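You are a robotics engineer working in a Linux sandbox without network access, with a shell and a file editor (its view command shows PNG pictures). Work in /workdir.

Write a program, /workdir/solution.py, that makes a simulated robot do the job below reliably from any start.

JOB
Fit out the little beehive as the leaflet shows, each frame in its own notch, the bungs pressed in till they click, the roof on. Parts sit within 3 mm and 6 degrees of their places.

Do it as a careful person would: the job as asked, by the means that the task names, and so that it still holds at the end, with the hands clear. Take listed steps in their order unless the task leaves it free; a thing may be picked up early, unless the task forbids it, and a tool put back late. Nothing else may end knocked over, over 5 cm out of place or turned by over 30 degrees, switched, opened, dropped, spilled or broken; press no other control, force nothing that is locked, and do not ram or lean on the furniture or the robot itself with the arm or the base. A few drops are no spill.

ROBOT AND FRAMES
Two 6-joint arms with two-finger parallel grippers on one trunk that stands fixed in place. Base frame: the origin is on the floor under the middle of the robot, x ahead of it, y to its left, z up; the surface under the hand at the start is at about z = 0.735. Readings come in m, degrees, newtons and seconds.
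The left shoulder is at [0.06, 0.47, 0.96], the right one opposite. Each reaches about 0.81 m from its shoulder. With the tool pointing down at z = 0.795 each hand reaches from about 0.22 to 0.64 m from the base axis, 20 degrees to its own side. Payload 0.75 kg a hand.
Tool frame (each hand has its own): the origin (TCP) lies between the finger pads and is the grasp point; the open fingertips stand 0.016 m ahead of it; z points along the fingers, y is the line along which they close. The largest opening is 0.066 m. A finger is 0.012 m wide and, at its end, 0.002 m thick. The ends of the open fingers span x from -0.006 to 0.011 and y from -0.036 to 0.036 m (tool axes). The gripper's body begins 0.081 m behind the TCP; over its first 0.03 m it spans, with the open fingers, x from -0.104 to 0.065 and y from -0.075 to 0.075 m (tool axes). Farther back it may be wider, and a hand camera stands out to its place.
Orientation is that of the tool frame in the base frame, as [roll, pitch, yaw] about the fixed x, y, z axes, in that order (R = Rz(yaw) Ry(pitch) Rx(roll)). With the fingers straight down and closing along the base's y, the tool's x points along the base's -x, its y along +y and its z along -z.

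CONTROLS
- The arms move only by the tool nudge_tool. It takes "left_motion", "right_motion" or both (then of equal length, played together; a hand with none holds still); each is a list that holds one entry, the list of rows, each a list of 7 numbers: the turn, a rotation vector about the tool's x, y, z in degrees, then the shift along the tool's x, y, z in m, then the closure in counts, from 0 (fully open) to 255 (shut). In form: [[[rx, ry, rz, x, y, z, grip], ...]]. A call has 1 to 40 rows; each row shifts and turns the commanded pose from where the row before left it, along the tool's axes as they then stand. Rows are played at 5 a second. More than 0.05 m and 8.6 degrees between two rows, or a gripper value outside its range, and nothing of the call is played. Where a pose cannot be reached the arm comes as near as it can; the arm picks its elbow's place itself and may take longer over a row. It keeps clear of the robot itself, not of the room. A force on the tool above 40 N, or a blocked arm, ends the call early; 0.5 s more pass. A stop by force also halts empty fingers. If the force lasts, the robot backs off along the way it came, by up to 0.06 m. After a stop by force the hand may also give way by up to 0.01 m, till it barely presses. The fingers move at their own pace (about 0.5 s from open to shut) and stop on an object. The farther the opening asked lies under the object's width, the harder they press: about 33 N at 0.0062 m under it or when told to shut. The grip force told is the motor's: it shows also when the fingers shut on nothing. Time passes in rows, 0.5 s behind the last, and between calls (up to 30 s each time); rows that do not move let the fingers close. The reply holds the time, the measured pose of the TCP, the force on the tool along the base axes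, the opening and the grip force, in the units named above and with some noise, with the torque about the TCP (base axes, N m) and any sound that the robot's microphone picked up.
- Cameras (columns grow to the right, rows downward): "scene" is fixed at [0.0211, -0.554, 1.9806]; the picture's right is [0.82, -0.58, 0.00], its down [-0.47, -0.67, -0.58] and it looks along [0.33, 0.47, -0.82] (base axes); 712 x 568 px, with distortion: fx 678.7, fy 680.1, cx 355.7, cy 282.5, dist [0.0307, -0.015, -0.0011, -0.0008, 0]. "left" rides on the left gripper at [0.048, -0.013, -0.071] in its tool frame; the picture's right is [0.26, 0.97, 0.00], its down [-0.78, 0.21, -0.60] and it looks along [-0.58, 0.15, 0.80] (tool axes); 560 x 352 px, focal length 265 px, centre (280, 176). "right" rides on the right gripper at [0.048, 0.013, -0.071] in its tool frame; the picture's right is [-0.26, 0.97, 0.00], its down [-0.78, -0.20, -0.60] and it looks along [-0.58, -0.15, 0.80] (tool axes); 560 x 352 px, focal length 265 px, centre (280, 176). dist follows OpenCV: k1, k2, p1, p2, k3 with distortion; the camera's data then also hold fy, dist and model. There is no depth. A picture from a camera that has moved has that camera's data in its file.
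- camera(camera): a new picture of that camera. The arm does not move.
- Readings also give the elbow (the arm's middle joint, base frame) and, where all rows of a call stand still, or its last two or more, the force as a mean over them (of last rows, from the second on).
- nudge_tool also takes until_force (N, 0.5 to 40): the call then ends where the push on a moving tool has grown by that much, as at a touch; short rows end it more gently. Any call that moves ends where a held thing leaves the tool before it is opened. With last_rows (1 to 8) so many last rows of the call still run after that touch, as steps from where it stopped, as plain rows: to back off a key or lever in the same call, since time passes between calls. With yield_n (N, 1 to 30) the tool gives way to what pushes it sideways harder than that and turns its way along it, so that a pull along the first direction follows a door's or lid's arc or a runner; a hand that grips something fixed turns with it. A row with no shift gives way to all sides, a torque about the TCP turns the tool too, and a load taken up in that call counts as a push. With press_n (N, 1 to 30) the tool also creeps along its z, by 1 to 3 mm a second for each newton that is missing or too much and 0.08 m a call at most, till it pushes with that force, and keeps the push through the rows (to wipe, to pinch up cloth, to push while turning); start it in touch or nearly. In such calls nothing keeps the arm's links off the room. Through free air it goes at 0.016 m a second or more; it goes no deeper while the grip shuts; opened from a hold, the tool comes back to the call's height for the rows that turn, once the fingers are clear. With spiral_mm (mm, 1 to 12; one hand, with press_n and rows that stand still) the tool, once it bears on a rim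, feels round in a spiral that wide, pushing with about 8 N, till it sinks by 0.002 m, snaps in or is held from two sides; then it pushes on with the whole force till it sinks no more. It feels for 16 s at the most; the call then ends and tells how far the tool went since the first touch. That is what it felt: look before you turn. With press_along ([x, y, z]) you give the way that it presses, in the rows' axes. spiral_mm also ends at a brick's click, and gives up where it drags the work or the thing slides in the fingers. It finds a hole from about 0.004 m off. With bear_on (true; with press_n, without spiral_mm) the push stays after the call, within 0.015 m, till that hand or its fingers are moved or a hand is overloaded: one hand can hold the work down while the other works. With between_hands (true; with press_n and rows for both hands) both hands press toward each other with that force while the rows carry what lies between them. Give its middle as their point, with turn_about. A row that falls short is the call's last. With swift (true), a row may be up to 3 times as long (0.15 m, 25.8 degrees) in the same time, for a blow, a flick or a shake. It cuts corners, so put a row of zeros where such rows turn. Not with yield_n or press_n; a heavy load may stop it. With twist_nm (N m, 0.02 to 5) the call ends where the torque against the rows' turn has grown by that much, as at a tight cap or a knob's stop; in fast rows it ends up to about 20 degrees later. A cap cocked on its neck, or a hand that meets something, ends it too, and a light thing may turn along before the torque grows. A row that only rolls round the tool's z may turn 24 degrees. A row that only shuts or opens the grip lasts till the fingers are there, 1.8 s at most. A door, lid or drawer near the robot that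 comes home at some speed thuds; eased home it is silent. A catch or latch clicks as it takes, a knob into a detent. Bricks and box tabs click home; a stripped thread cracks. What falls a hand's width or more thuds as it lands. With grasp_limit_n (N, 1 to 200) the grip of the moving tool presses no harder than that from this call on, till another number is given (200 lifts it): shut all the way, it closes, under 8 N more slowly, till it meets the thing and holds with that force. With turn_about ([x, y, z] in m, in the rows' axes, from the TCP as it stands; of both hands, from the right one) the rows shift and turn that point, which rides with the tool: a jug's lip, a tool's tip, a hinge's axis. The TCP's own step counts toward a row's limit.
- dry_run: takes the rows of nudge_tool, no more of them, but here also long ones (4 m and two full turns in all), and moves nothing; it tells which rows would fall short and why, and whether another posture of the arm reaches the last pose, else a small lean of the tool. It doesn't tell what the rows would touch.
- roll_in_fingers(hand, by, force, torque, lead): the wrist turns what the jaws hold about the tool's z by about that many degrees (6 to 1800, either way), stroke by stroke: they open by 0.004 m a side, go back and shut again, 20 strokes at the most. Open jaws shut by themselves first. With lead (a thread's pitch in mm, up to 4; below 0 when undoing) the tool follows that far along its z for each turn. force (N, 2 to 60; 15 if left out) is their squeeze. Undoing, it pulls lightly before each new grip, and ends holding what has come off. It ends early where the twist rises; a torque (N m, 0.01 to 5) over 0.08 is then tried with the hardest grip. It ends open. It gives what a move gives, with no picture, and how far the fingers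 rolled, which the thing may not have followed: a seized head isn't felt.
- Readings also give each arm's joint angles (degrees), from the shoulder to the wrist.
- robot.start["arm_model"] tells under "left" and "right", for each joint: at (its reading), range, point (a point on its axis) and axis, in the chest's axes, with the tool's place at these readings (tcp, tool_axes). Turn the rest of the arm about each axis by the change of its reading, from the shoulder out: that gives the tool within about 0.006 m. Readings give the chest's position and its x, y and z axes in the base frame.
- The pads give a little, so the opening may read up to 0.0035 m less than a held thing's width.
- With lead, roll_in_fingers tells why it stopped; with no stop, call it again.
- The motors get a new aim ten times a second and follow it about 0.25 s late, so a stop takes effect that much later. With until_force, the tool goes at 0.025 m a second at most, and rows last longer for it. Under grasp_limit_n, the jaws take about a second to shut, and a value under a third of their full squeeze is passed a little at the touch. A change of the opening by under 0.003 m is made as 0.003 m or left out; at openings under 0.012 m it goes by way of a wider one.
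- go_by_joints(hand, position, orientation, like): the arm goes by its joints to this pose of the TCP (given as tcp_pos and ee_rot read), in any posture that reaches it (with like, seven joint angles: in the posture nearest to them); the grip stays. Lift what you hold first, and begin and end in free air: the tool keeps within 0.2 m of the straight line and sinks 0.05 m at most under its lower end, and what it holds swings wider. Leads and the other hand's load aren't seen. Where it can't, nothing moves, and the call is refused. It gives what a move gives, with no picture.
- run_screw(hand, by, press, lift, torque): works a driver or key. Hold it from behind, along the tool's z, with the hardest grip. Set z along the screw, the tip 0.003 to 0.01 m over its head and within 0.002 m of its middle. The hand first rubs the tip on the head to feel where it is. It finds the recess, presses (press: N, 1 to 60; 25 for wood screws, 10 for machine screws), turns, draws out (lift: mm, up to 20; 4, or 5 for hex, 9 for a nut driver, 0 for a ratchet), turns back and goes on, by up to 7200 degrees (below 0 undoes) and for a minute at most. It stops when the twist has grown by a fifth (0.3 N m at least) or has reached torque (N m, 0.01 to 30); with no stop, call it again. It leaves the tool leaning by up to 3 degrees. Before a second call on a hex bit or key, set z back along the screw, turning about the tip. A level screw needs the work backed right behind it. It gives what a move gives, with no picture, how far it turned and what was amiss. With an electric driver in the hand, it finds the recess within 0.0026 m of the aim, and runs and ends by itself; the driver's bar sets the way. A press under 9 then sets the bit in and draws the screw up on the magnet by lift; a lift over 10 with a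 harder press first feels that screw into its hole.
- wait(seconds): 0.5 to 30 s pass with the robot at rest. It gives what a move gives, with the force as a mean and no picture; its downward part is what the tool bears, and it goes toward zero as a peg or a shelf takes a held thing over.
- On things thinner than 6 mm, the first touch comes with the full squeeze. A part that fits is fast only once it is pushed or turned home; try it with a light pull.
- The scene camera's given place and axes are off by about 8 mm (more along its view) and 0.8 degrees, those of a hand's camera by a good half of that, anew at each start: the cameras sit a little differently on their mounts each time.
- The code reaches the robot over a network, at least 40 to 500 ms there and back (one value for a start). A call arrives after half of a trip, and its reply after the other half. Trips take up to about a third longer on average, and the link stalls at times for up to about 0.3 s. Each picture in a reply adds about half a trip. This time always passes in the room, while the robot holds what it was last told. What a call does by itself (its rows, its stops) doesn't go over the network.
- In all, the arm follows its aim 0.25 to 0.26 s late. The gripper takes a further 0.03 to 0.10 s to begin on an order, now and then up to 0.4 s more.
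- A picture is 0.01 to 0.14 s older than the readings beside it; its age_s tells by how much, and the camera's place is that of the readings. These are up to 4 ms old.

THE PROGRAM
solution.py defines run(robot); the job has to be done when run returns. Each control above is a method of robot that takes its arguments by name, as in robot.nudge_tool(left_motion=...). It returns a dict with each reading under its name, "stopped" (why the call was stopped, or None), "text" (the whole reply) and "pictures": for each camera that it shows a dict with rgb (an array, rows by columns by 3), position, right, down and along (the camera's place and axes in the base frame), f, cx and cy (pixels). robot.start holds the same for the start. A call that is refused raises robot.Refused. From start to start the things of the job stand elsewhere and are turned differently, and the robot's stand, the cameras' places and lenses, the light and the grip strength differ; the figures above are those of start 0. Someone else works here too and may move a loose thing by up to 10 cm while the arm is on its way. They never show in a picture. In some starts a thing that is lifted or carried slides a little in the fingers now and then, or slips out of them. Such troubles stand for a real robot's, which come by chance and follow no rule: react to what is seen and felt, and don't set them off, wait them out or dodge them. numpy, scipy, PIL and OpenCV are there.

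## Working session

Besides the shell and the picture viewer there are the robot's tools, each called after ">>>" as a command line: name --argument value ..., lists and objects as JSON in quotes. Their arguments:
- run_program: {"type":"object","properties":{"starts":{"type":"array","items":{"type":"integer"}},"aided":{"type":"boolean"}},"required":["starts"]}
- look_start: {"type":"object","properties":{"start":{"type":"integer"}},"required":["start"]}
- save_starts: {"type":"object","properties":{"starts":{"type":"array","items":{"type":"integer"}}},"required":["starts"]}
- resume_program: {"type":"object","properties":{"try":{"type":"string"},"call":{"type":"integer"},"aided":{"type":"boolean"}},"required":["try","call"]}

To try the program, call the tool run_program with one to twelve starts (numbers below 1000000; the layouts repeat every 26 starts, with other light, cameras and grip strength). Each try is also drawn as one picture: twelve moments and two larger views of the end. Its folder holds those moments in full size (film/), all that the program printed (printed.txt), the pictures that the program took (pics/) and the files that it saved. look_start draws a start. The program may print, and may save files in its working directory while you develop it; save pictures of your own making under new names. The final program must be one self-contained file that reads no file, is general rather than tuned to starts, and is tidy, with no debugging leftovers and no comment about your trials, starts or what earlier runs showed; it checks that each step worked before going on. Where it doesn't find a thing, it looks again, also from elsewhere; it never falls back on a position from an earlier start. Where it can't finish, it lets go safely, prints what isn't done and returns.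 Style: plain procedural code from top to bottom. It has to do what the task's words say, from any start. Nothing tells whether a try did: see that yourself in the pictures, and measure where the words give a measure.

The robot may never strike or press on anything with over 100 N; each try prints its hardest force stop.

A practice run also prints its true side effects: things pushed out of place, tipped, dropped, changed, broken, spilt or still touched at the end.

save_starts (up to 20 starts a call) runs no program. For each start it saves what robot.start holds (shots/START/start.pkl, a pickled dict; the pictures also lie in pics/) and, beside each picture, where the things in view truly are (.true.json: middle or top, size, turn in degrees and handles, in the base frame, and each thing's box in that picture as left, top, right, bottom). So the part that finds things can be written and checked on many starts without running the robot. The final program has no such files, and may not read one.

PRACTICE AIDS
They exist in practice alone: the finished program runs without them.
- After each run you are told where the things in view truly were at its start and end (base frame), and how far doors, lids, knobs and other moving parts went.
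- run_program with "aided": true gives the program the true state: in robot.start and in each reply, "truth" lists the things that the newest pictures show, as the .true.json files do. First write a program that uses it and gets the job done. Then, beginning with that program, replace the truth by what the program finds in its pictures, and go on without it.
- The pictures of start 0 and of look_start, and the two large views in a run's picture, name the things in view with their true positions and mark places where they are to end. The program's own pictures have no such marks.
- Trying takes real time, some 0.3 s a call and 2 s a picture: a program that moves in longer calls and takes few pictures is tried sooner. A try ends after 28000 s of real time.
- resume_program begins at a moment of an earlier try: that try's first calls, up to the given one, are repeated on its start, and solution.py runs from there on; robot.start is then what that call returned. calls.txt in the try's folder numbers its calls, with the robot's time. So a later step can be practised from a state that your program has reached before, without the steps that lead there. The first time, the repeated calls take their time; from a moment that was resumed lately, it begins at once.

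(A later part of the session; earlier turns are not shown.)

```bash
cd /workdir && cat src/g_*
```

```text
# ---------------------------------------------------------------- finding the parts

# Hue, how far it may be off, least and most saturation.
TINTS = {'red': (3, 13, 0.38, 1), 'yellow': (52, 11, 0.25, 1), 'brown': (17, 15, 0.22, 1), 'green': (122, 38, 0.14, 1),
         'teal': (183, 43, 0.05, 1), 'wood': (43, 19, 0.04, 0.8), 'white': (0, 180, 0, 0.22), 'metal': (0, 180, 0, 0.26),
         'black': (0, 180, 0, 0.3)}
FRAMES = ('honey', 'foundation', 'brood')
UPRIGHT, ON_FACE, ON_SIDE, ON_HEAD = np.eye(3), turn(1, 90), turn(0, 90), turn(0, 180)
# The ways in which a part can lie, each with the turn about the upright after which it looks the same.
RESTS = {'block': [(UPRIGHT, 180), (ON_FACE, 360), (ON_SIDE, 360), (ON_HEAD, 180)],
         'landing': [(UPRIGHT, 360)],
         'bung': [(UPRIGHT, 1), (ON_FACE, 360), (ON_HEAD, 1), (turn(0, 35), 360)],
         'crown': [(UPRIGHT, 180)], 'roof': [(UPRIGHT, 180)],
         **{kind: [(UPRIGHT, 180)] + [(turn(0, tilt), 360) for tilt in (90, 20, 43, 66, 108)]
            for kind in (*FRAMES, 'excluder', 'feeder')}}


def odd_rests(kind):
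    """Ways in which a part may lie that has fallen against something, not quite the same ones each time."""
    tilts = np.array([13, 27, 44, 64, 90]) * random.uniform(0.88, 1.12)
    rests = [turn(0, tilt) @ turn(2, way) for tilt in tilts for way in range(0, RESTS[kind][0][1], 45)]
    return [(R, 360) for R in rests + [ON_HEAD]]


def corners_of(kind):
    return np.vstack([corners for _, corners in SOLIDS[kind]]) / 1000


def middle_of(kind):
    return MODELS[kind]['outline'].mean(0)


def resting(kind, R, spots):
    """Poses of a part that is turned by R and lies with its middle over these spots of the ground."""
    offset = -R @ middle_of(kind)
    offset[2] = -(corners_of(kind) @ R[2]).min()
    return pose(R, spots + offset)


def ground(places, *but):
    """The highest points of the standing things over these places."""
    spots, eye = np.c_[places[:, :2], np.full(len(places), 0.6)], np.array([0.5, 0, 60])
    shares = []
    for name in standing('clutter', *but):
        back = inverse(things[name]['pose'])
        shares.append(free_share(model_of(name), apply(back, [eye])[0], apply(back, spots)))
    return np.c_[places[:, :2], 60 - 59.4 * np.min(shares, 0)]


def spots_around(centre, reach, gap, *but):
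    """Spots of the ground within both arms' field, and those right under the centre, where a part may have been caught."""
    x, y = np.meshgrid(np.arange(0.19, 0.78, gap), np.arange(-0.64, 0.64, gap))
    near = np.hypot(x - centre[0], y - centre[1]) < reach
    spots = ground(np.c_[x[near], y[near]], *but)
    under = list(itertools.product((-0.004, 0, 0.004), (-0.004, 0, 0.004), np.arange(0.015, BOARD_TOP - centre[2], -0.005)))
    spots = np.vstack([spots, centre + np.reshape(under, (-1, 3))])
    return spots[spots[:, 2] < BOARD_TOP + 0.15]


def spots_in_hive(centre):
    """Spots at all heights in the open hive, near the centre: a part may hang there by its rim."""
    grid = itertools.product(range(-54, 55, 6), range(-114, 115, 6), range(28, 125, 6))
    spots = apply(things['hive']['pose'], np.array(list(grid)) / 1000)
    spots = spots[np.linalg.norm((spots - centre)[:, :2], axis=1) < 0.06]
    return spots[spots[:, 2] > ground(spots, *(set(things) - {'hive', 'crown board'}))[:, 2]]


def in_sight(picture, points):
    local = apply(picture['view'], points)
    return (local[..., 2] > 0.02) & ~pixel_values(picture['hidden'], project(picture, local), True)


def colours_at(picture, points):
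    return pixel_values(picture['hsv'], project(picture, apply(picture['view'], points)), -1)


def tinted(colours, kind):
    """Which of the colours suit the part's first solid; bright ones may be washed out, and black takes on a cast."""
    (usual, span, least, most), (hue, saturation, value) = TINTS[SOLIDS[kind][0][0]], colours.T
    saturation = np.minimum(saturation / np.clip((275 - value) / 60, 0.4, 1), 1)
    if SOLIDS[kind][0][0] == 'black':
        saturation = saturation * np.clip(value / 150, 0.3, 1)
    return (np.abs((hue - usual + 180) % 360 - 180) <= span) & (saturation >= least) & (saturation <= most)


def core_of(kind, T):
    """Points inside the part's first solid."""
    corners = SOLIDS[kind][0][1]
    return apply(T, (corners.min(0) + np.ptp(corners, axis=0) * list(itertools.product((0.2, 0.5, 0.8), repeat=3))) / 1000)


def core_colours(pictures, kind, T, blinds):
    """The colours in which the pictures show the part's first solid."""
    points = core_of(kind, T)
    return np.vstack([colours_at(picture, points)[in_sight(picture, points) & unscreened(eye_of(picture), points, blinds)]
                      for picture in pictures])


def mean_of(values):
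    return values.sum() / max(len(values), 1)


def guesses(picture, kind, rest, period, spots):
    """Poses of a part that rests in this way over these spots, as the picture's colours and edges suggest, with their scores."""
    core, propped = SOLIDS[kind][0][1].mean(0) / 1000, 0.006 * Z * (0.01 < abs(rest[2, 2]) < 0.99)
    spots, model, found = spots[in_sight(picture, spots + Z * middle_of(kind)[2])] + propped, MODELS[kind], []
    for yaw in np.arange(0, period, min(15, 0.9 / np.ptp(corners_of(kind), axis=0).max())):
        poses = resting(kind, turn(2, yaw) @ rest, spots)
        if rest is not ON_HEAD:
            poses = poses[tinted(colours_at(picture, apply(poses, [core])[:, 0]), kind)]
        if len(poses):
            index = shown(picture, model, poses[len(poses) // 2], in_view=False)
            poses = poses[np.argsort(-rough_scores(picture, model, poses, index[::len(index) // 16 + 1], 3))[:150]]
            found += zip(rough_scores(picture, model, poses, index, 2), poses)
    return distinct(found, 4)


def distinct(scored, count):
    """The best of the scored poses, no two of them alike."""
    kept = []
    for score, T in sorted(scored, key=lambda one: -one[0])[:600]:
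        if len(kept) < count and all(np.linalg.norm(T[:3, 3] - U[:3, 3]) > 0.012 or np.trace(T[:3, :3].T @ U[:3, :3]) < 2.8
                                     for _, U in kept):
            kept.append((score, T))
    return kept


def note_fit(name, fit):
    """Notes where a part lies, not sunk into what it lies on."""
    points = apply(fit['pose'], model_of(name)['points'])
    sunk = min(room_around(points[None], 0, standing('table', 'board'))[0], 0)
    over = np.abs(points.mean(0) - things['hive']['pose'][:3, 3])[:2].max() < 0.13
    things[name]['on hive'] = bool(over and points[:, 2].min() > BOARD_TOP + 0.008)
    things[name].update(pose=shift(-sunk * Z) @ fit['pose'], doubt=fit['doubt'], last=fit['pose'][:3, 3], searches=0)


def lying_fits(name, pictures, rests, spots, count, keep):
    """Fits of a part that lies somewhere over these spots, in its colour and in no other thing's place."""
    kind, blinds, starts, fits = things[name]['kind'], screens(name), [], []
    for rest, period in rests:
        found = [guess for picture in pictures for guess in guesses(picture, kind, rest, period, spots)]
        starts += distinct(found, count if rest is UPRIGHT else count // 2)
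    for _, T in starts:
        views = [(picture, MODELS[kind], blinds) for picture in pictures if in_sight(picture, apply(T, corners_of(kind))).any()]
        doubt = covariance([5, 5, 4], [8, 8, 12], shift(middle_of(kind)) @ pose(T[:3, :3].T))
        fit = search(views, T, doubt, 1 + 1000 * keep, keep)
        room = room_around(apply(fit['pose'], MODELS[kind]['points'])[None], 0, (name, 'clutter'))[0]
        buried = np.mean(room_around(core_of(kind, fit['pose'])[:, None], 0, (name, 'clutter')) < -0.001)
        if abs(room) < 0.006 and buried < 0.2 and mean_of(tinted(core_colours(pictures, kind, fit['pose'], blinds), kind)) > 0.35:
            fits.append(fit)
    return fits


def spot_part(name, pictures, centre, reach, fallen=False, least=0.55):
    """Looks for a part in the pictures, within reach of centre, and tells whether it was found."""
    kind, spots = things[name]['kind'], spots_around(centre, reach, 0.006, name)
    fits = lying_fits(name, pictures, RESTS[kind], spots, 24, 0)
    if fallen:
        fits += lying_fits(name, pictures, odd_rests(kind), np.vstack([spots, spots_in_hive(centre)]), 8, 0)
    if fits:
        T = max(fits, key=merit)['pose']
        spots = spots_around(apply(T, [middle_of(kind)])[0], 0.02, 0.003, name)
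        fits += lying_fits(name, pictures, RESTS[kind] + [(T[:3, :3], 1)], spots, 4, 2)
    fits = [fit for fit in fits if fit['score'] > least and fit['count'] > 80]
    if fits:
        note_fit(name, max(fits, key=merit))
    note('spot', name, len(pictures), 'ODD' * fallen, *([max(fits, key=merit)] if fits else ['NOT FOUND']))  #D
    return bool(fits)


def spot_held_frames(robot, pictures):
    """Finds the frames and the excluder that stand in the holders of the parts board, and tells them apart by their
    colours in the hands' pictures. Even in glare, the brood frame's bar is the darkest."""
    board = things['board']['pose']
    stands = [('honey', 'frame holder', board @ shift([0.078, y, 0])) for y in 0.187 + 0.052 * np.arange(5)]
    stands.append(('excluder', 'excluder holder', board @ shift([-0.1, -0.185, 0])))
    for number, (_, holder, T) in enumerate(stands):
        put_thing('holder %d' % number, holder, T)
    pictures = pictures + look_over(robot, np.vstack([core_of(usual, T) for usual, _, T in stands[:-1]]), [], 2)
    close, found = [picture for picture in pictures if 'q' in picture], []
    for usual, _, T in stands:
        blinds, options = screens() + [(MODELS[other], U) for other, _, U in stands if U is not T], {}
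        colours = core_colours(close, usual, T, blinds)
        for kind in FRAMES if usual in FRAMES else [usual]:
            views = [(picture, MODELS[kind], blinds) for picture in pictures]
            fit = refine(views, T, T, covariance([2, 2, 1], 1.5), (5, 5, 3, 2, 2))
            options[kind] = 3 + mean_of(tinted(colours, kind) + (kind == 'brood') * (200 - colours[:, 2]) / 50), fit
        note('holder', *['%s %.2f %.2f' % (kind, share - 3, fit['score']) for kind, (share, fit) in options.items()])  #D
        if max(fit['score'] for _, fit in options.values()) > 0.5:
            found.append(options)
    names = missing()
    shares = [[options.get(things[name]['kind'], [0])[0] for name in names] for options in found]
    for row, column in zip(*linear_sum_assignment(np.reshape(shares, (-1, len(names))), maximize=True)):
        note_fit(names[column], found[row][things[names[column]]['kind']][1])


def free_hand(robot, hand):
    """Gets the other arm out of this one's way."""
    if not arms[OTHER[hand]]['held']:
        park(robot, OTHER[hand])


def seen_from(picture, points, blinds):
    eye = eye_of(picture)
    seen = in_sight(picture, points) & (np.linalg.norm(points - eye, axis=1) < 0.42)
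    seen[seen] = unscreened(eye, points[seen], blinds)
    return seen


def look_over(robot, points, pictures, count, distances=(0.24, 0.33)):
    """Adds pictures, from different sides, of those of the points that the pictures so far show least."""
    blinds, views = screens(), []
    for hand in HANDS:
        q = viewpoints(hand, points[random.integers(len(points), size=2500)], distances, (50, 85))
        q = q[tool_pose(hand, q)[:, 2, 3] > BOARD_TOP + 0.125][:200]
        for one in q[room_around(*arm_points(hand, q, OPEN)) > 0.02][:120]:
            picture = dict(arms[hand]['open view'], view=inverse(tool_pose(hand, one) @ arms[hand]['camera']))
            views.append((hand, one, seen_from(picture, points, blinds), eye_of(picture)))
    if not views:
        return pictures
    times_seen = sum((seen_from(picture, points, blinds) for picture in pictures if 'q' in picture), np.zeros(len(points)))
    wanted, chosen = 0.3 ** times_seen, []
    seen, eyes = (np.array([view[k] for view in views]) for k in (2, 3))
    worth = np.array([1 - np.abs(q - arms[hand]['q']).sum() / 3000 for hand, q, _, _ in views])
    for _ in range(count):
        best = np.argmax(seen @ wanted * worth)
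        chosen.append(views[best][:2])
        wanted, worth = wanted * 0.3 ** seen[best], worth * np.clip(np.linalg.norm(eyes - eyes[best], axis=1) / 0.15, 0.4, 1)
    for hand, q in sorted(chosen, key=lambda view: (view[0], view[1][5])):
        free_hand(robot, hand)
        arms[hand]['grip'] = OPEN
        travel(robot, hand, q)
        pictures = pictures + [photograph(robot, hand)]
    return pictures


def missing():
    """The parts whose place is not known, the largest first."""
    order = ('roof', 'feeder', 'crown', *FRAMES, 'excluder', 'landing', 'block', 'bung')
    return [name for kind in order for name, thing in things.items() if thing['kind'] == kind and thing['pose'] is None]


def survey(robot, picture):
    """Looks over the whole table and finds the parts."""
    centre = things['hive']['pose'][:3, 3] - 0.1 * X
    spots = spots_around(centre, 0.52, 0.03)
    spots = spots[spots[:, 2] < BOARD_TOP + 0.005]
    pictures = look_over(robot, spots + 0.02 * Z, [picture], 8)
    spot_held_frames(robot, pictures)
    for count in (0, 4, 4):
        if missing():
            pictures = look_over(robot, spots + 0.01 * Z, pictures, count)
        for name in missing():
            spot_part(name, pictures, centre, 1)
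    del things['clutter']


def look_for(robot, name):
    """Looks for a part anew, near its last place first, and tells whether it was found."""
    centre, pictures = things[name].get('last', things['hive']['pose'][:3, 3]), []
    for reach, count, *manner in ((0.14, 2, False, 0.55), (0.14, 2, True), (0.3, 4, True), (1, 8, False)):
        spots = spots_around(centre, reach, reach ** 0.5 / 25)
        pictures = look_over(robot, spots + 0.015 * Z, pictures, count)
        if spot_part(name, pictures, centre, reach, *manner):
            return True
    return False


def sight(picture, name):
    """Fits a standing thing to one more picture."""
    thing = things[name]
    doubt = thing.get('doubt', 0) + covariance(1.2, 0.8, shift(middle_of(thing['kind'])))
    return search([(picture, model_of(name), screens(name))], thing['pose'], doubt, 500, 2)


def notice_changes(picture):
    """Forgets the places of the parts that the picture should show but does not, and tells whether there are any."""
    known = len(standing())
    for name in standing():
        thing = things[name]
        if 'last' in thing and not thing['on hive'] and np.linalg.norm(thing['pose'][:3, 3] - eye_of(picture)) < 0.4:
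            whole = len(shown(picture, model_of(name), thing['pose'], in_view=False))
            visible = len(shown(picture, model_of(name), thing['pose'], screens(name)))
            if visible > max(25, 0.6 * whole) and sight(picture, name)['score'] < 0.35:
                note('GONE', name, sight(picture, name))  #D
                thing['pose'] = None
    return len(standing()) < known


def follow_hive(picture):
    """Notes where the hive has got to if it was pushed, and sets the picture's view right by it."""
    T = things['hive']['pose']
    views, wobble = [(picture, MODELS['hive'], screens('hive'))], covariance(0.8, 0.2, inverse(picture['view'] @ T))
    for mm, degrees, tries in ((2, 1, 500), (50, 12, 40000)):
        push = covariance([mm, mm, 0], [0, 0, degrees])
        fit = search(views, T, push + wobble, tries)
        note('hive', mm, 'score %.2f n %d' % (fit['score'], fit['count']), inverse(T) @ fit['pose'])  #D
        if fit['count'] < 150:
            return
        if fit['score'] > 0.55:
            moved = T @ as_pose(push @ np.linalg.solve(push + wobble, as_step(inverse(T) @ fit['pose'])))
            if np.abs(apply(moved - T, corners_of('hive'))).max() > 0.0012:
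                note('HIVE MOVED', inverse(T) @ moved)  #D
                for name in standing():
                    if name == 'hive' or things[name].get('on hive'):
                        things[name]['pose'] = moved @ inverse(T) @ things[name]['pose']
            picture['view'] = picture['view'] @ fit['pose'] @ inverse(things['hive']['pose'])
            return


def confirm(robot, name):
    """Makes sure of a part's place, and of those of its neighbours."""
    thing = things[name]
    if thing['pose'] is not None:
        points = [apply(things[one]['pose'], model_of(one)['points'] + 4 * model_of(one)['outward'])
                  for one in [name] + ['hive'] * thing['on hive']]
        points = np.vstack([some[::len(some) // 60 + 1] for some in points])
        for picture in look_over(robot, points, [], 1, (0.17, 0.26)):
            if thing['on hive']:
                follow_hive(picture)
            fit = sight(picture, name)
            note('confirm', name, fit)  #D
            if fit['score'] > 0.45 and fit['strain'] < 30:
                note_fit(name, fit)
                notice_changes(picture)
            else:
                thing['pose'] = None
    for other in missing():
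        searches = things[other].get('searches', 0)
        if searches < (3 if other == name else 1) and not look_for(robot, other):
            things[other]['searches'] = searches + 1
    if thing['pose'] is None:
        raise Trouble('the %s was not found' % name)
```

```bash
cd /workdir && cat src/h_* src/j_*
```

```text
# ---------------------------------------------------------------- choosing grasps and ways

PAD = np.array([0.0032, 0, 0.012])
ABOVE = 0.014
ALONG_BAR = range(-36, 37, 6)
# For each kind: the axis that the fingers close along, the width there, and the points for the pads' middle.
GRIPS = {'block': [(1, 26, [-3, -1.5, 0, 1.5, 3], [0], [38]), (1, 50, [0], [0], [20]), (0, 12, [0], [0], [24, 34])],
         'landing': [(1, 36, [-14.5], [0], [14.5, 15.5]), (0, 10, [-14.5], [-8, 0, 8], [14.5, 15.5])],
         'excluder': [(1, 10, ALONG_BAR, [0], [81, 83.5]), (2, 10.5, [56.5], [-2, 2], [81.75])],
         'feeder': [(1, 14, ALONG_BAR, [0], [80, 81.5]), (2, 10.7, [55.5], [-2, 2], [78.65])],
         'crown': [(1, 14, ALONG_BAR, [0], [19, 21, 23])],
         'roof': [(0, 16, [0], ALONG_BAR, [47, 50, 53])],
         'bung': [(1, 28, [0], [0], [15])],
         **{kind: [(1, 18, ALONG_BAR, [0], [76, 78.5]), (2, 11, [54.5], [-3, 3], [76.5])] for kind in FRAMES}}
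grasp_lists = {}


def grasps_of(kind):
    """The poses of the tool on a part, with the width held and a cost for holding it off its middle or by its edge."""
    if kind not in grasp_lists:
        lists = []
        for axis, width, *ranges in GRIPS[kind]:
            x, y, z, angle, flip = np.array(list(itertools.product(*ranges, range(0, 360, 5), (0, 180)))).T
            across = (turn(2, 90), np.eye(3), turn(0, 90))[axis]
            G = pose(across @ turn(1, angle) @ turn(2, flip), np.c_[x, y, z] / 1000) @ shift(-PAD)
            fit = (flip == 0) | (kind == 'landing' or axis == 2)
            points, pad = hand_points(width / 1000 + 0.004)
            fit[fit] = (distance_to(MODELS[kind], apply(G[fit], points), 0.01) - pad).min(1) > 0.001
            lists.append((G[fit], np.full(fit.sum(), width / 1000), ((x * x + y * y) / 18 ** 2 + (z - z.min()) / 4)[fit]))
        grasp_lists[kind] = [np.concatenate(column) for column in zip(*lists)]
    return grasp_lists[kind]


def likenesses(kind, gap=15):
    """The turns after which a part looks the same."""
    return pose(turn(2, np.arange(0, 360, {'landing': 360, 'bung': gap}.get(kind, 180))))


def berth(base, T, gates, lead=0.0, drops=(0.0,), slack=np.inf, loose=False):
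    """A place for a part on the thing base. On its way in, it passes narrow mouths at the heights gates, and it comes
    from lead in front of the place. It may be let go at the heights drops, and slack off the middle at the most.
    A loose place does not centre the part."""
    return dict(base=base, pose=T, gates=gates, lead=lead, drops=np.array(drops), slack=slack, loose=loose)


def notch(number, kind):
    bar = SOLIDS[kind][0][1][:, 2].min()
    seat = shift(np.array([0, NOTCHES[number][0], 100.2 - bar]) / 1000)
    return berth('hive', seat, (0.117 - seat[2, 3], 0.1 - seat[2, 3], 0.0168), drops=(0, 0.004, 0.007, 0.01))


def berth_pose(place):
    return things[place['base']]['pose'] @ place['pose']


def way_out(name):
    """How high a part has to be lifted till it is clear of what surrounds it."""
    heights = np.arange(0.02, 0.125, 0.005)
    room = room_around(apply(shift(Z * heights[:, None]) @ things[name]['pose'], model_of(name)['points'][::3]), 0, (name,))
    return heights[np.argmax(room > 0.006)]


def backed(P):
    """The tool's pose before it comes down to P, and after it has left."""
    return shift(0.03 * Z - 0.025 * P[..., :3, 2]) @ P


def reach_costs(hand, P, lifted, caution):
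    """Joint angles for the tool's poses P, and a cost that is infinite where the way to them is out of reach.
    Caution (0 to 1) leaves a margin for a part that sits otherwise in the fingers than planned."""
    q = joints_for(hand, np.stack([P, lifted, backed(P)]))
    room = np.minimum(joint_room(q) - 3 * caution, q[..., 2] - 21 - 12 * caution).min(0)
    sight = P[..., 2, :3] @ arms[hand]['camera'][:3, 2]
    cost = 3 * (1 + sight) + 8 / np.maximum(room + 3, 3) + 20 / q[0, ..., 4].clip(1)
    smooth, level = np.ptp(q, axis=0).max(-1) < 60 - 15 * caution, np.abs(P[..., 2, 1]) < 0.72
    return q[0], np.where((room > 0) & smooth & level, cost, np.inf)


def hand_room(name, P, width):
    """The room round the hand, opened so far, while it comes down to each of the tool's poses P."""
    points, pad = hand_points(width)
    room = np.concatenate([room_around(apply(P[first:first + 300], points), pad, (name,), 0.008)
                           for first in range(0, len(P), 300)])
    for higher in (shift(0.012 * Z) @ P, backed(P)):
        near = room > -0.002
        room[near] = np.minimum(room[near], room_around(apply(higher[near], points), pad, (name,), 0.008))
    return room


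def room_costs(name, P, widths, cost, caution):
    """Adds to the finite costs for want of room."""
    for width in np.unique(widths):
        chosen = np.isfinite(cost) & (widths == width)
        if chosen.any():
            room = hand_room(name, P[chosen], width) + 0.0015 - 0.003 * caution
            cost[chosen] += np.where(room > 0, 0.004 / (room.clip(0) + 0.0015), np.inf)
    return cost


def taking(hand, name, T, G, widths, height, caution, roughly=False):
    """For each likeness of the part at T and each grasp: the tool's pose, the joint angles and the cost of taking it."""
    P = (T @ likenesses(things[name]['kind']))[:, None] @ G
    q, cost = reach_costs(hand, P, shift(height * Z) @ P, 0.6 * caution)
    return P, q, cost if roughly else room_costs(name, P, widths + 0.007, cost, 0.6)


def putting(hand, name, place, G, widths, caution, roughly=False):
    """The same for putting it in a place, with the heights at which it is let go as a further, first axis."""
    T = berth_pose(place)
    P = (T @ likenesses(things[name]['kind']))[:, None] @ G
    lifted = shift((place['gates'][0] + ABOVE) * Z - place['lead'] * T[:3, 0]) @ P
    P = shift(place['drops'][:, None, None, None] * Z) @ P
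    q, cost = reach_costs(hand, P, np.broadcast_to(lifted, P.shape), caution)
    cost += (place['drops'] - place['drops'][0])[:, None, None] / 0.006
    return P, q, cost if roughly else room_costs(name, P, widths + 0.003, cost, caution)


def table_places(name, rests):
    """Free spots of the table for a part that rests in one of these ways."""
    kind, count = things[name]['kind'], 3000
    x, y = random.uniform(0.22, 0.5, count), random.uniform(-0.4, 0.4, count) * random.uniform(0.2, 1, count)
    spots = ground(np.c_[x, y], name)
    R = turn(2, random.uniform(0, 360, count)) @ random.choice(rests, count)
    poses = np.array([resting(kind, *pair) for pair in zip(R, spots)])
    level = np.ptp(ground(apply(poses, MODELS[kind]['outline']).reshape(-1, 3), name)[:, 2].reshape(count, -1), axis=1) < 0.001
    room = room_around(apply(poses, surface_points(SOLIDS[kind], 25)), 0, (name, 'table', 'board'))
    free = level & (spots[:, 2] < BOARD_TOP + 0.001) & (room > 0.015)
    return [berth('table', inverse(things['table']['pose']) @ T, (0.006,)) for T in poses[free][:120]]


def spare_places(name):
    """Places where a part can wait for a new grip: on the table, or in a free notch for the one that cannot stand."""
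    kind, upside_down = things[name]['kind'], things[name]['pose'][2, 2] < -0.5
    if kind != 'excluder':
        return table_places(name, [R for R, _ in RESTS[kind][:2 if kind == 'block' or upside_down else 1]])
    places, points = [notch(number, kind) for number in range(len(NOTCHES))], model_of(name)['points']
    return [place for place in places if room_around(apply(berth_pose(place), points)[None], 0, (name, 'hive'))[0] > 0.004]


def leaning(degrees):
    """Leans the tool about its pads, toward one finger."""
    return shift(PAD) @ pose(turn(0, degrees)) @ shift(-PAD)


def moves_of(name, home, caution, lean):
    """Moves that bring a part home or to a place on the way there, or with no home given just lift it, each with its cost."""
    T, height = things[name]['pose'], way_out(name)
    G, widths, costs = grasps_of(things[name]['kind'])
    takes = {hand: taking(hand, name, T, G @ leaning(lean), widths, height, caution) for hand in HANDS}

    def best_move(hand, place, roughly=False):
        _, q, cost = takes[hand]
        k = np.flatnonzero(np.isfinite(cost.min(0)))
        total = costs[k] + cost[:, None, k]
        if place:
            _, end_q, end_cost = putting(hand, name, place, G[k], widths[k], caution, roughly)
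            total = total + end_cost.min(0) + np.abs(q[:, None, k] - end_q[0])[..., 3:].sum(-1) / 200
        if not np.isfinite(total).any():
            return np.inf, None
        like, _, best = np.unravel_index(total.argmin(), total.shape)
        grasp = likenesses(things[name]['kind'])[like] @ G[k[best]]
        return total.min(), dict(hand=hand, grasp=grasp, lean=leaning(lean), width=widths[k[best]], place=place)

    def onward(hand, place, roughly=False):
        k = np.flatnonzero(np.isfinite(ends[hand]))
        cost = taking(hand, name, berth_pose(place), G[k], widths[k], place['gates'][0] + ABOVE, caution, roughly)[2]
        return (ends[hand][k] + cost).min(initial=np.inf)

    moves = [best_move(hand, home) for hand in HANDS]
    if home and min(cost for cost, _ in moves) > 12 and any(np.isfinite(cost).any() for _, _, cost in takes.values()):
        ends = {hand: costs + putting(hand, name, home, G, widths, caution)[2].min((0, 1)) for hand in HANDS}
        places = spare_places(name)
        rough = [min(best_move(hand, place, True)[0] for hand in HANDS) + min(onward(hand, place, True) for hand in HANDS)
                 for place in places]
        for number in np.argsort(rough)[:min(15, np.isfinite(rough).sum())]:
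            cost, move = min((best_move(hand, places[number]) for hand in HANDS), key=lambda one: one[0])
            moves.append((cost + min(onward(hand, places[number]) for hand in HANDS) + 2, move))
    return moves


def plan_move(name, home):
    """The next move of a part: the hand, its grasp and lean, the width held, and the place to bring it to."""
    choices = (1, [0]), (0.6, [0]), (0.6, [5, -5]), (0.6, [10, -10]), (0.3, [0, 15, -15])
    for place, (caution, leans) in itertools.product((home, None), choices):
        cost, move = min((one for lean in leans for one in moves_of(name, place, caution, lean)), key=lambda one: one[0])
        if np.isfinite(cost):
            note('PLAN', name, move['hand'], cost, (caution, leans[0]), things[name]['pose'] @ move['grasp'], move['place'] is home)  #D
            return move
    raise Trouble('neither hand can get at the %s' % name)


def plan_hand_over(hand, home):
    """Joint angles that hold the part upright in the air, and a grasp on it there for the other hand, with the width held."""
    name, other = arms[hand]['held'], OTHER[hand]
    G, widths, costs = grasps_of(things[name]['kind'])
    ends = costs + np.minimum(putting(other, name, home, G, widths, 1)[2].min((0, 1)), 30)
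    T = pose(turn(2, random.uniform(0, 360, 1500)), random.uniform([0.26, -0.2, 0.86], [0.5, 0.2, 1.02], (1500, 3)))
    P = T @ inverse(things[name]['in tool'])
    q = joints_for(hand, np.stack([P, P @ shift(-0.05 * Z)]))
    good = np.flatnonzero((joint_room(q).min(0) > 10) & (np.ptp(q, axis=0).max(-1) < 35))[:200]
    options = []
    for k in good[room_around(*arm_points(hand, q[0, good])) > 0.04][:60] if len(good) else ():
        _, taking_q, cost = taking(other, name, T[k], G, widths, 0.02, 1, True)
        like, grasp = np.unravel_index(np.argsort(cost + ends, None)[:300:3], cost.shape)
        own = arm_points(other, taking_q[like, grasp], widths.max() + 0.022)
        gap = np.minimum(arm_gap(*own, *arm_points(hand, q[:, k], 0.04)), room_around(*own, (name,)))
        total = np.where(gap > 0.015, cost[like, grasp] + ends[grasp] + 0.1 / gap.clip(0.015), np.inf)
        like, grasp = like[total.argmin()], grasp[total.argmin()]
        options.append((total.min(), q[0, k], likenesses(things[name]['kind'])[like] @ G[grasp], widths[grasp]))
    cost, *plan = min(options, key=lambda option: option[0], default=[np.inf])
    note('HAND OVER', len(good), len(options), cost, *plan)  #D
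    return plan if np.isfinite(cost) else None


def leaflet():
    """The leaflet's steps in their order, each with its parts, and each part with its kind and its place."""
    frames = [('honey', 4), ('foundation', 3), ('brood', 2), ('foundation', 1), ('honey', 0)]
    return [[('entrance block', 'block', berth('hive', shift([-0.07255, 0, 0.0218]), (0.018,), lead=0.012)),
             ('landing board', 'landing', berth('hive', shift([-0.105, 0, 0.0118]), (0.013,), lead=0.012))],
            [('frame %d' % (number + 1), kind, notch(number, kind)) for kind, number in frames],
            [('queen excluder', 'excluder', notch(5, 'excluder')), ('feeder', 'feeder', notch(6, 'feeder'))],
            [('crown board', 'crown', berth('hive', shift([0, 0, 0.1128]), (0.0045,)))],
            [(name, 'bung', berth('crown board', shift([0, y, 0.0036]), (0.012,), drops=(0.004,), slack=0.0014))
             for name, y in (('first bung', 0.0695), ('second bung', -0.0695))],
            [('roof', 'roof', berth('hive', shift([0, 0, 0.1098]), (0.033, 0.009), drops=(0.0018,), slack=0.0014, loose=True))]]


# ---------------------------------------------------------------- the job

def is_home(name, home):
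    """Whether a part sits in its place; for a bung, whether it stands in its hole. No part can sink below its seat."""
    kind = things[name]['kind']
    offsets = inverse(berth_pose(home)) @ things[name]['pose'] @ likenesses(kind, 1)
    miss = apply(offsets[0], [middle_of(kind)])[0] - middle_of(kind)
    aside, angle = np.hypot(*miss[:2]), apart(np.eye(4), offsets)[1].min()
    if np.linalg.norm(miss) < 0.02: note('MISS', name, miss * 1000, angle)  #D
    if kind == 'bung':
        return aside < 0.004 and abs(miss[2]) < 0.01 and angle < 17
    allowed = 0.0025 if kind in ('crown', 'roof') else 0.003
    return np.hypot(aside, 0.85 * max(miss[2], 0)) < allowed and miss[2] > -0.007 and angle < 5


def holder():
    return next((hand for hand, arm in arms.items() if arm['held']), None)


def handiest(hand, places):
    """The place that suits the present grip best, or None if it allows none of them."""
    costs = [way_in(hand, place)[0] for place in places]
    return places[np.argmin(costs)] if np.isfinite(costs).any() else None


def set_down(robot, hand, planned, home):
    """Puts the held part in the planned place if its grip allows, or else finds another place or another grip for it."""
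    name = arms[hand]['held']
    place = (planned and handiest(hand, [planned])) or handiest(hand, [home]) or handiest(hand, spare_places(name))
    if place:
        put(robot, hand, place)
    elif not hand_over(robot, hand, home):
        lay_aside(robot, hand)


def lay_aside(robot, hand):
    """Lowers the held part by feel onto a free spot of the table, in whatever way the grip allows, and lets it go."""
    name = arms[hand]['held']
    steady, hanging = [R for R, _ in RESTS[things[name]['kind']][:2]], [ON_HEAD @ things[name]['in tool'][:3, :3]]
    place = handiest(hand, table_places(name, steady)) or handiest(hand, table_places(name, hanging))
    if place is None:
        raise Trouble('the %s cannot be put down with this grip' % name)
    goal = things['table']['pose'] @ way_in(hand, place)[1] @ inverse(things[name]['in tool'])
    note('LAY ASIDE', name, goal)  #D
    free_hand(robot, hand)
    travel(robot, hand, joints_for(hand, shift(0.03 * Z) @ goal))
    hover(robot, hand, shift(0.018 * Z) @ goal)
    lower(robot, hand, shift(-0.002 * Z) @ goal)
    let_go(robot, hand)


def recover(robot):
    """After a step that went wrong: notes a part that has slipped out, and draws the hands back from what they are near."""
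    note_readings(robot.wait(seconds=1))
    for hand in sorted(HANDS, key=lambda hand: hand == holder()):
        arm, name = arms[hand], arms[hand]['held']
        if name:
            T = tool_pose(hand) @ things[name]['in tool']
            things[name].update(pose=T, last=T[:3, 3])
            if arm['width'] < 0.003:
                print('The %s slipped out of the fingers.' % name)
                things[name]['pose'] = arm['held'] = None
        for _ in range(7):
            if clearance(hand, arm['q'][None])[0] > 0.012:
                break
            if joint_room(joints_for(hand, shift(0.02 * Z) @ tool_pose(hand))) > 0:
                lift(robot, hand, 0.02)
            else:
                follow(robot, hand, eased(arm['q'], raised(hand, arm['q'], 0.02), hand), True)


def persist(robot, step, tries):
    """Repeats a step till it tells that its work is done, with a recovery after each trouble."""
    troubled = False
    for _ in range(tries):
        try:
            if troubled:
                recover(robot)
            troubled = False
            if step():
                return True
        except (Trouble, ValueError, robot.Refused) as trouble:
            print('Trying again: %s.' % trouble)
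            note('TROUBLE', trouble)  #D
            troubled = True
    return False


def advance(robot, name, home):
    """Makes the next move with a part, and tells whether the part is seen to be in its place."""
    planned = None
    if not holder():
        confirm(robot, name)
        if things[name]['on hive'] and not is_home(name, home):
            confirm(robot, name)
        if is_home(name, home):
            if things[name]['kind'] == 'bung':
                press_home(robot, name, home)
            return True
        move = plan_move(name, home)
        planned = move['place']
        take(robot, name, **move)
    set_down(robot, holder(), planned, home)
    return False


def get_ready(robot):
    for hand in HANDS:
        park(robot, hand)
    picture = find_hive(robot)
    for hand in HANDS:
        calibrate_arm(robot, hand)
        park(robot, hand)
    for name, kind, _ in sum(leaflet(), []):
        put_thing(name, kind, None)
    survey(robot, picture)
    return True


def withdraw(robot):
    """Lays aside what a hand still holds and takes both hands clear."""
    if holder():
        recover(robot)
    if holder():
        lay_aside(robot, holder())
    for hand in HANDS:
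        park(robot, hand)
    return True


def do_step(robot, parts, left):
    """Fits the parts of one step; one that gives too much trouble waits till the others are out of its way."""
    for name, _, home in 3 * parts:
        if name in left and not holder():
            if persist(robot, lambda: advance(robot, name, home), 10):
                left.remove(name)
                checkpoint()  #D
            else:
                persist(robot, lambda: withdraw(robot), 3)
    return not any(name in left for name, _, _ in parts)


def run(robot):
    start_arms(robot)
    left = [name for name, _, _ in sum(leaflet(), [])]
    if persist(robot, lambda: get_ready(robot), 3):
        checkpoint()  #D
        for parts in leaflet():
            if not do_step(robot, parts, left):
                break
    persist(robot, lambda: withdraw(robot), 3)
    print('Not done: %s.' % ', '.join(left) if left else 'The hive is fitted out.')
```

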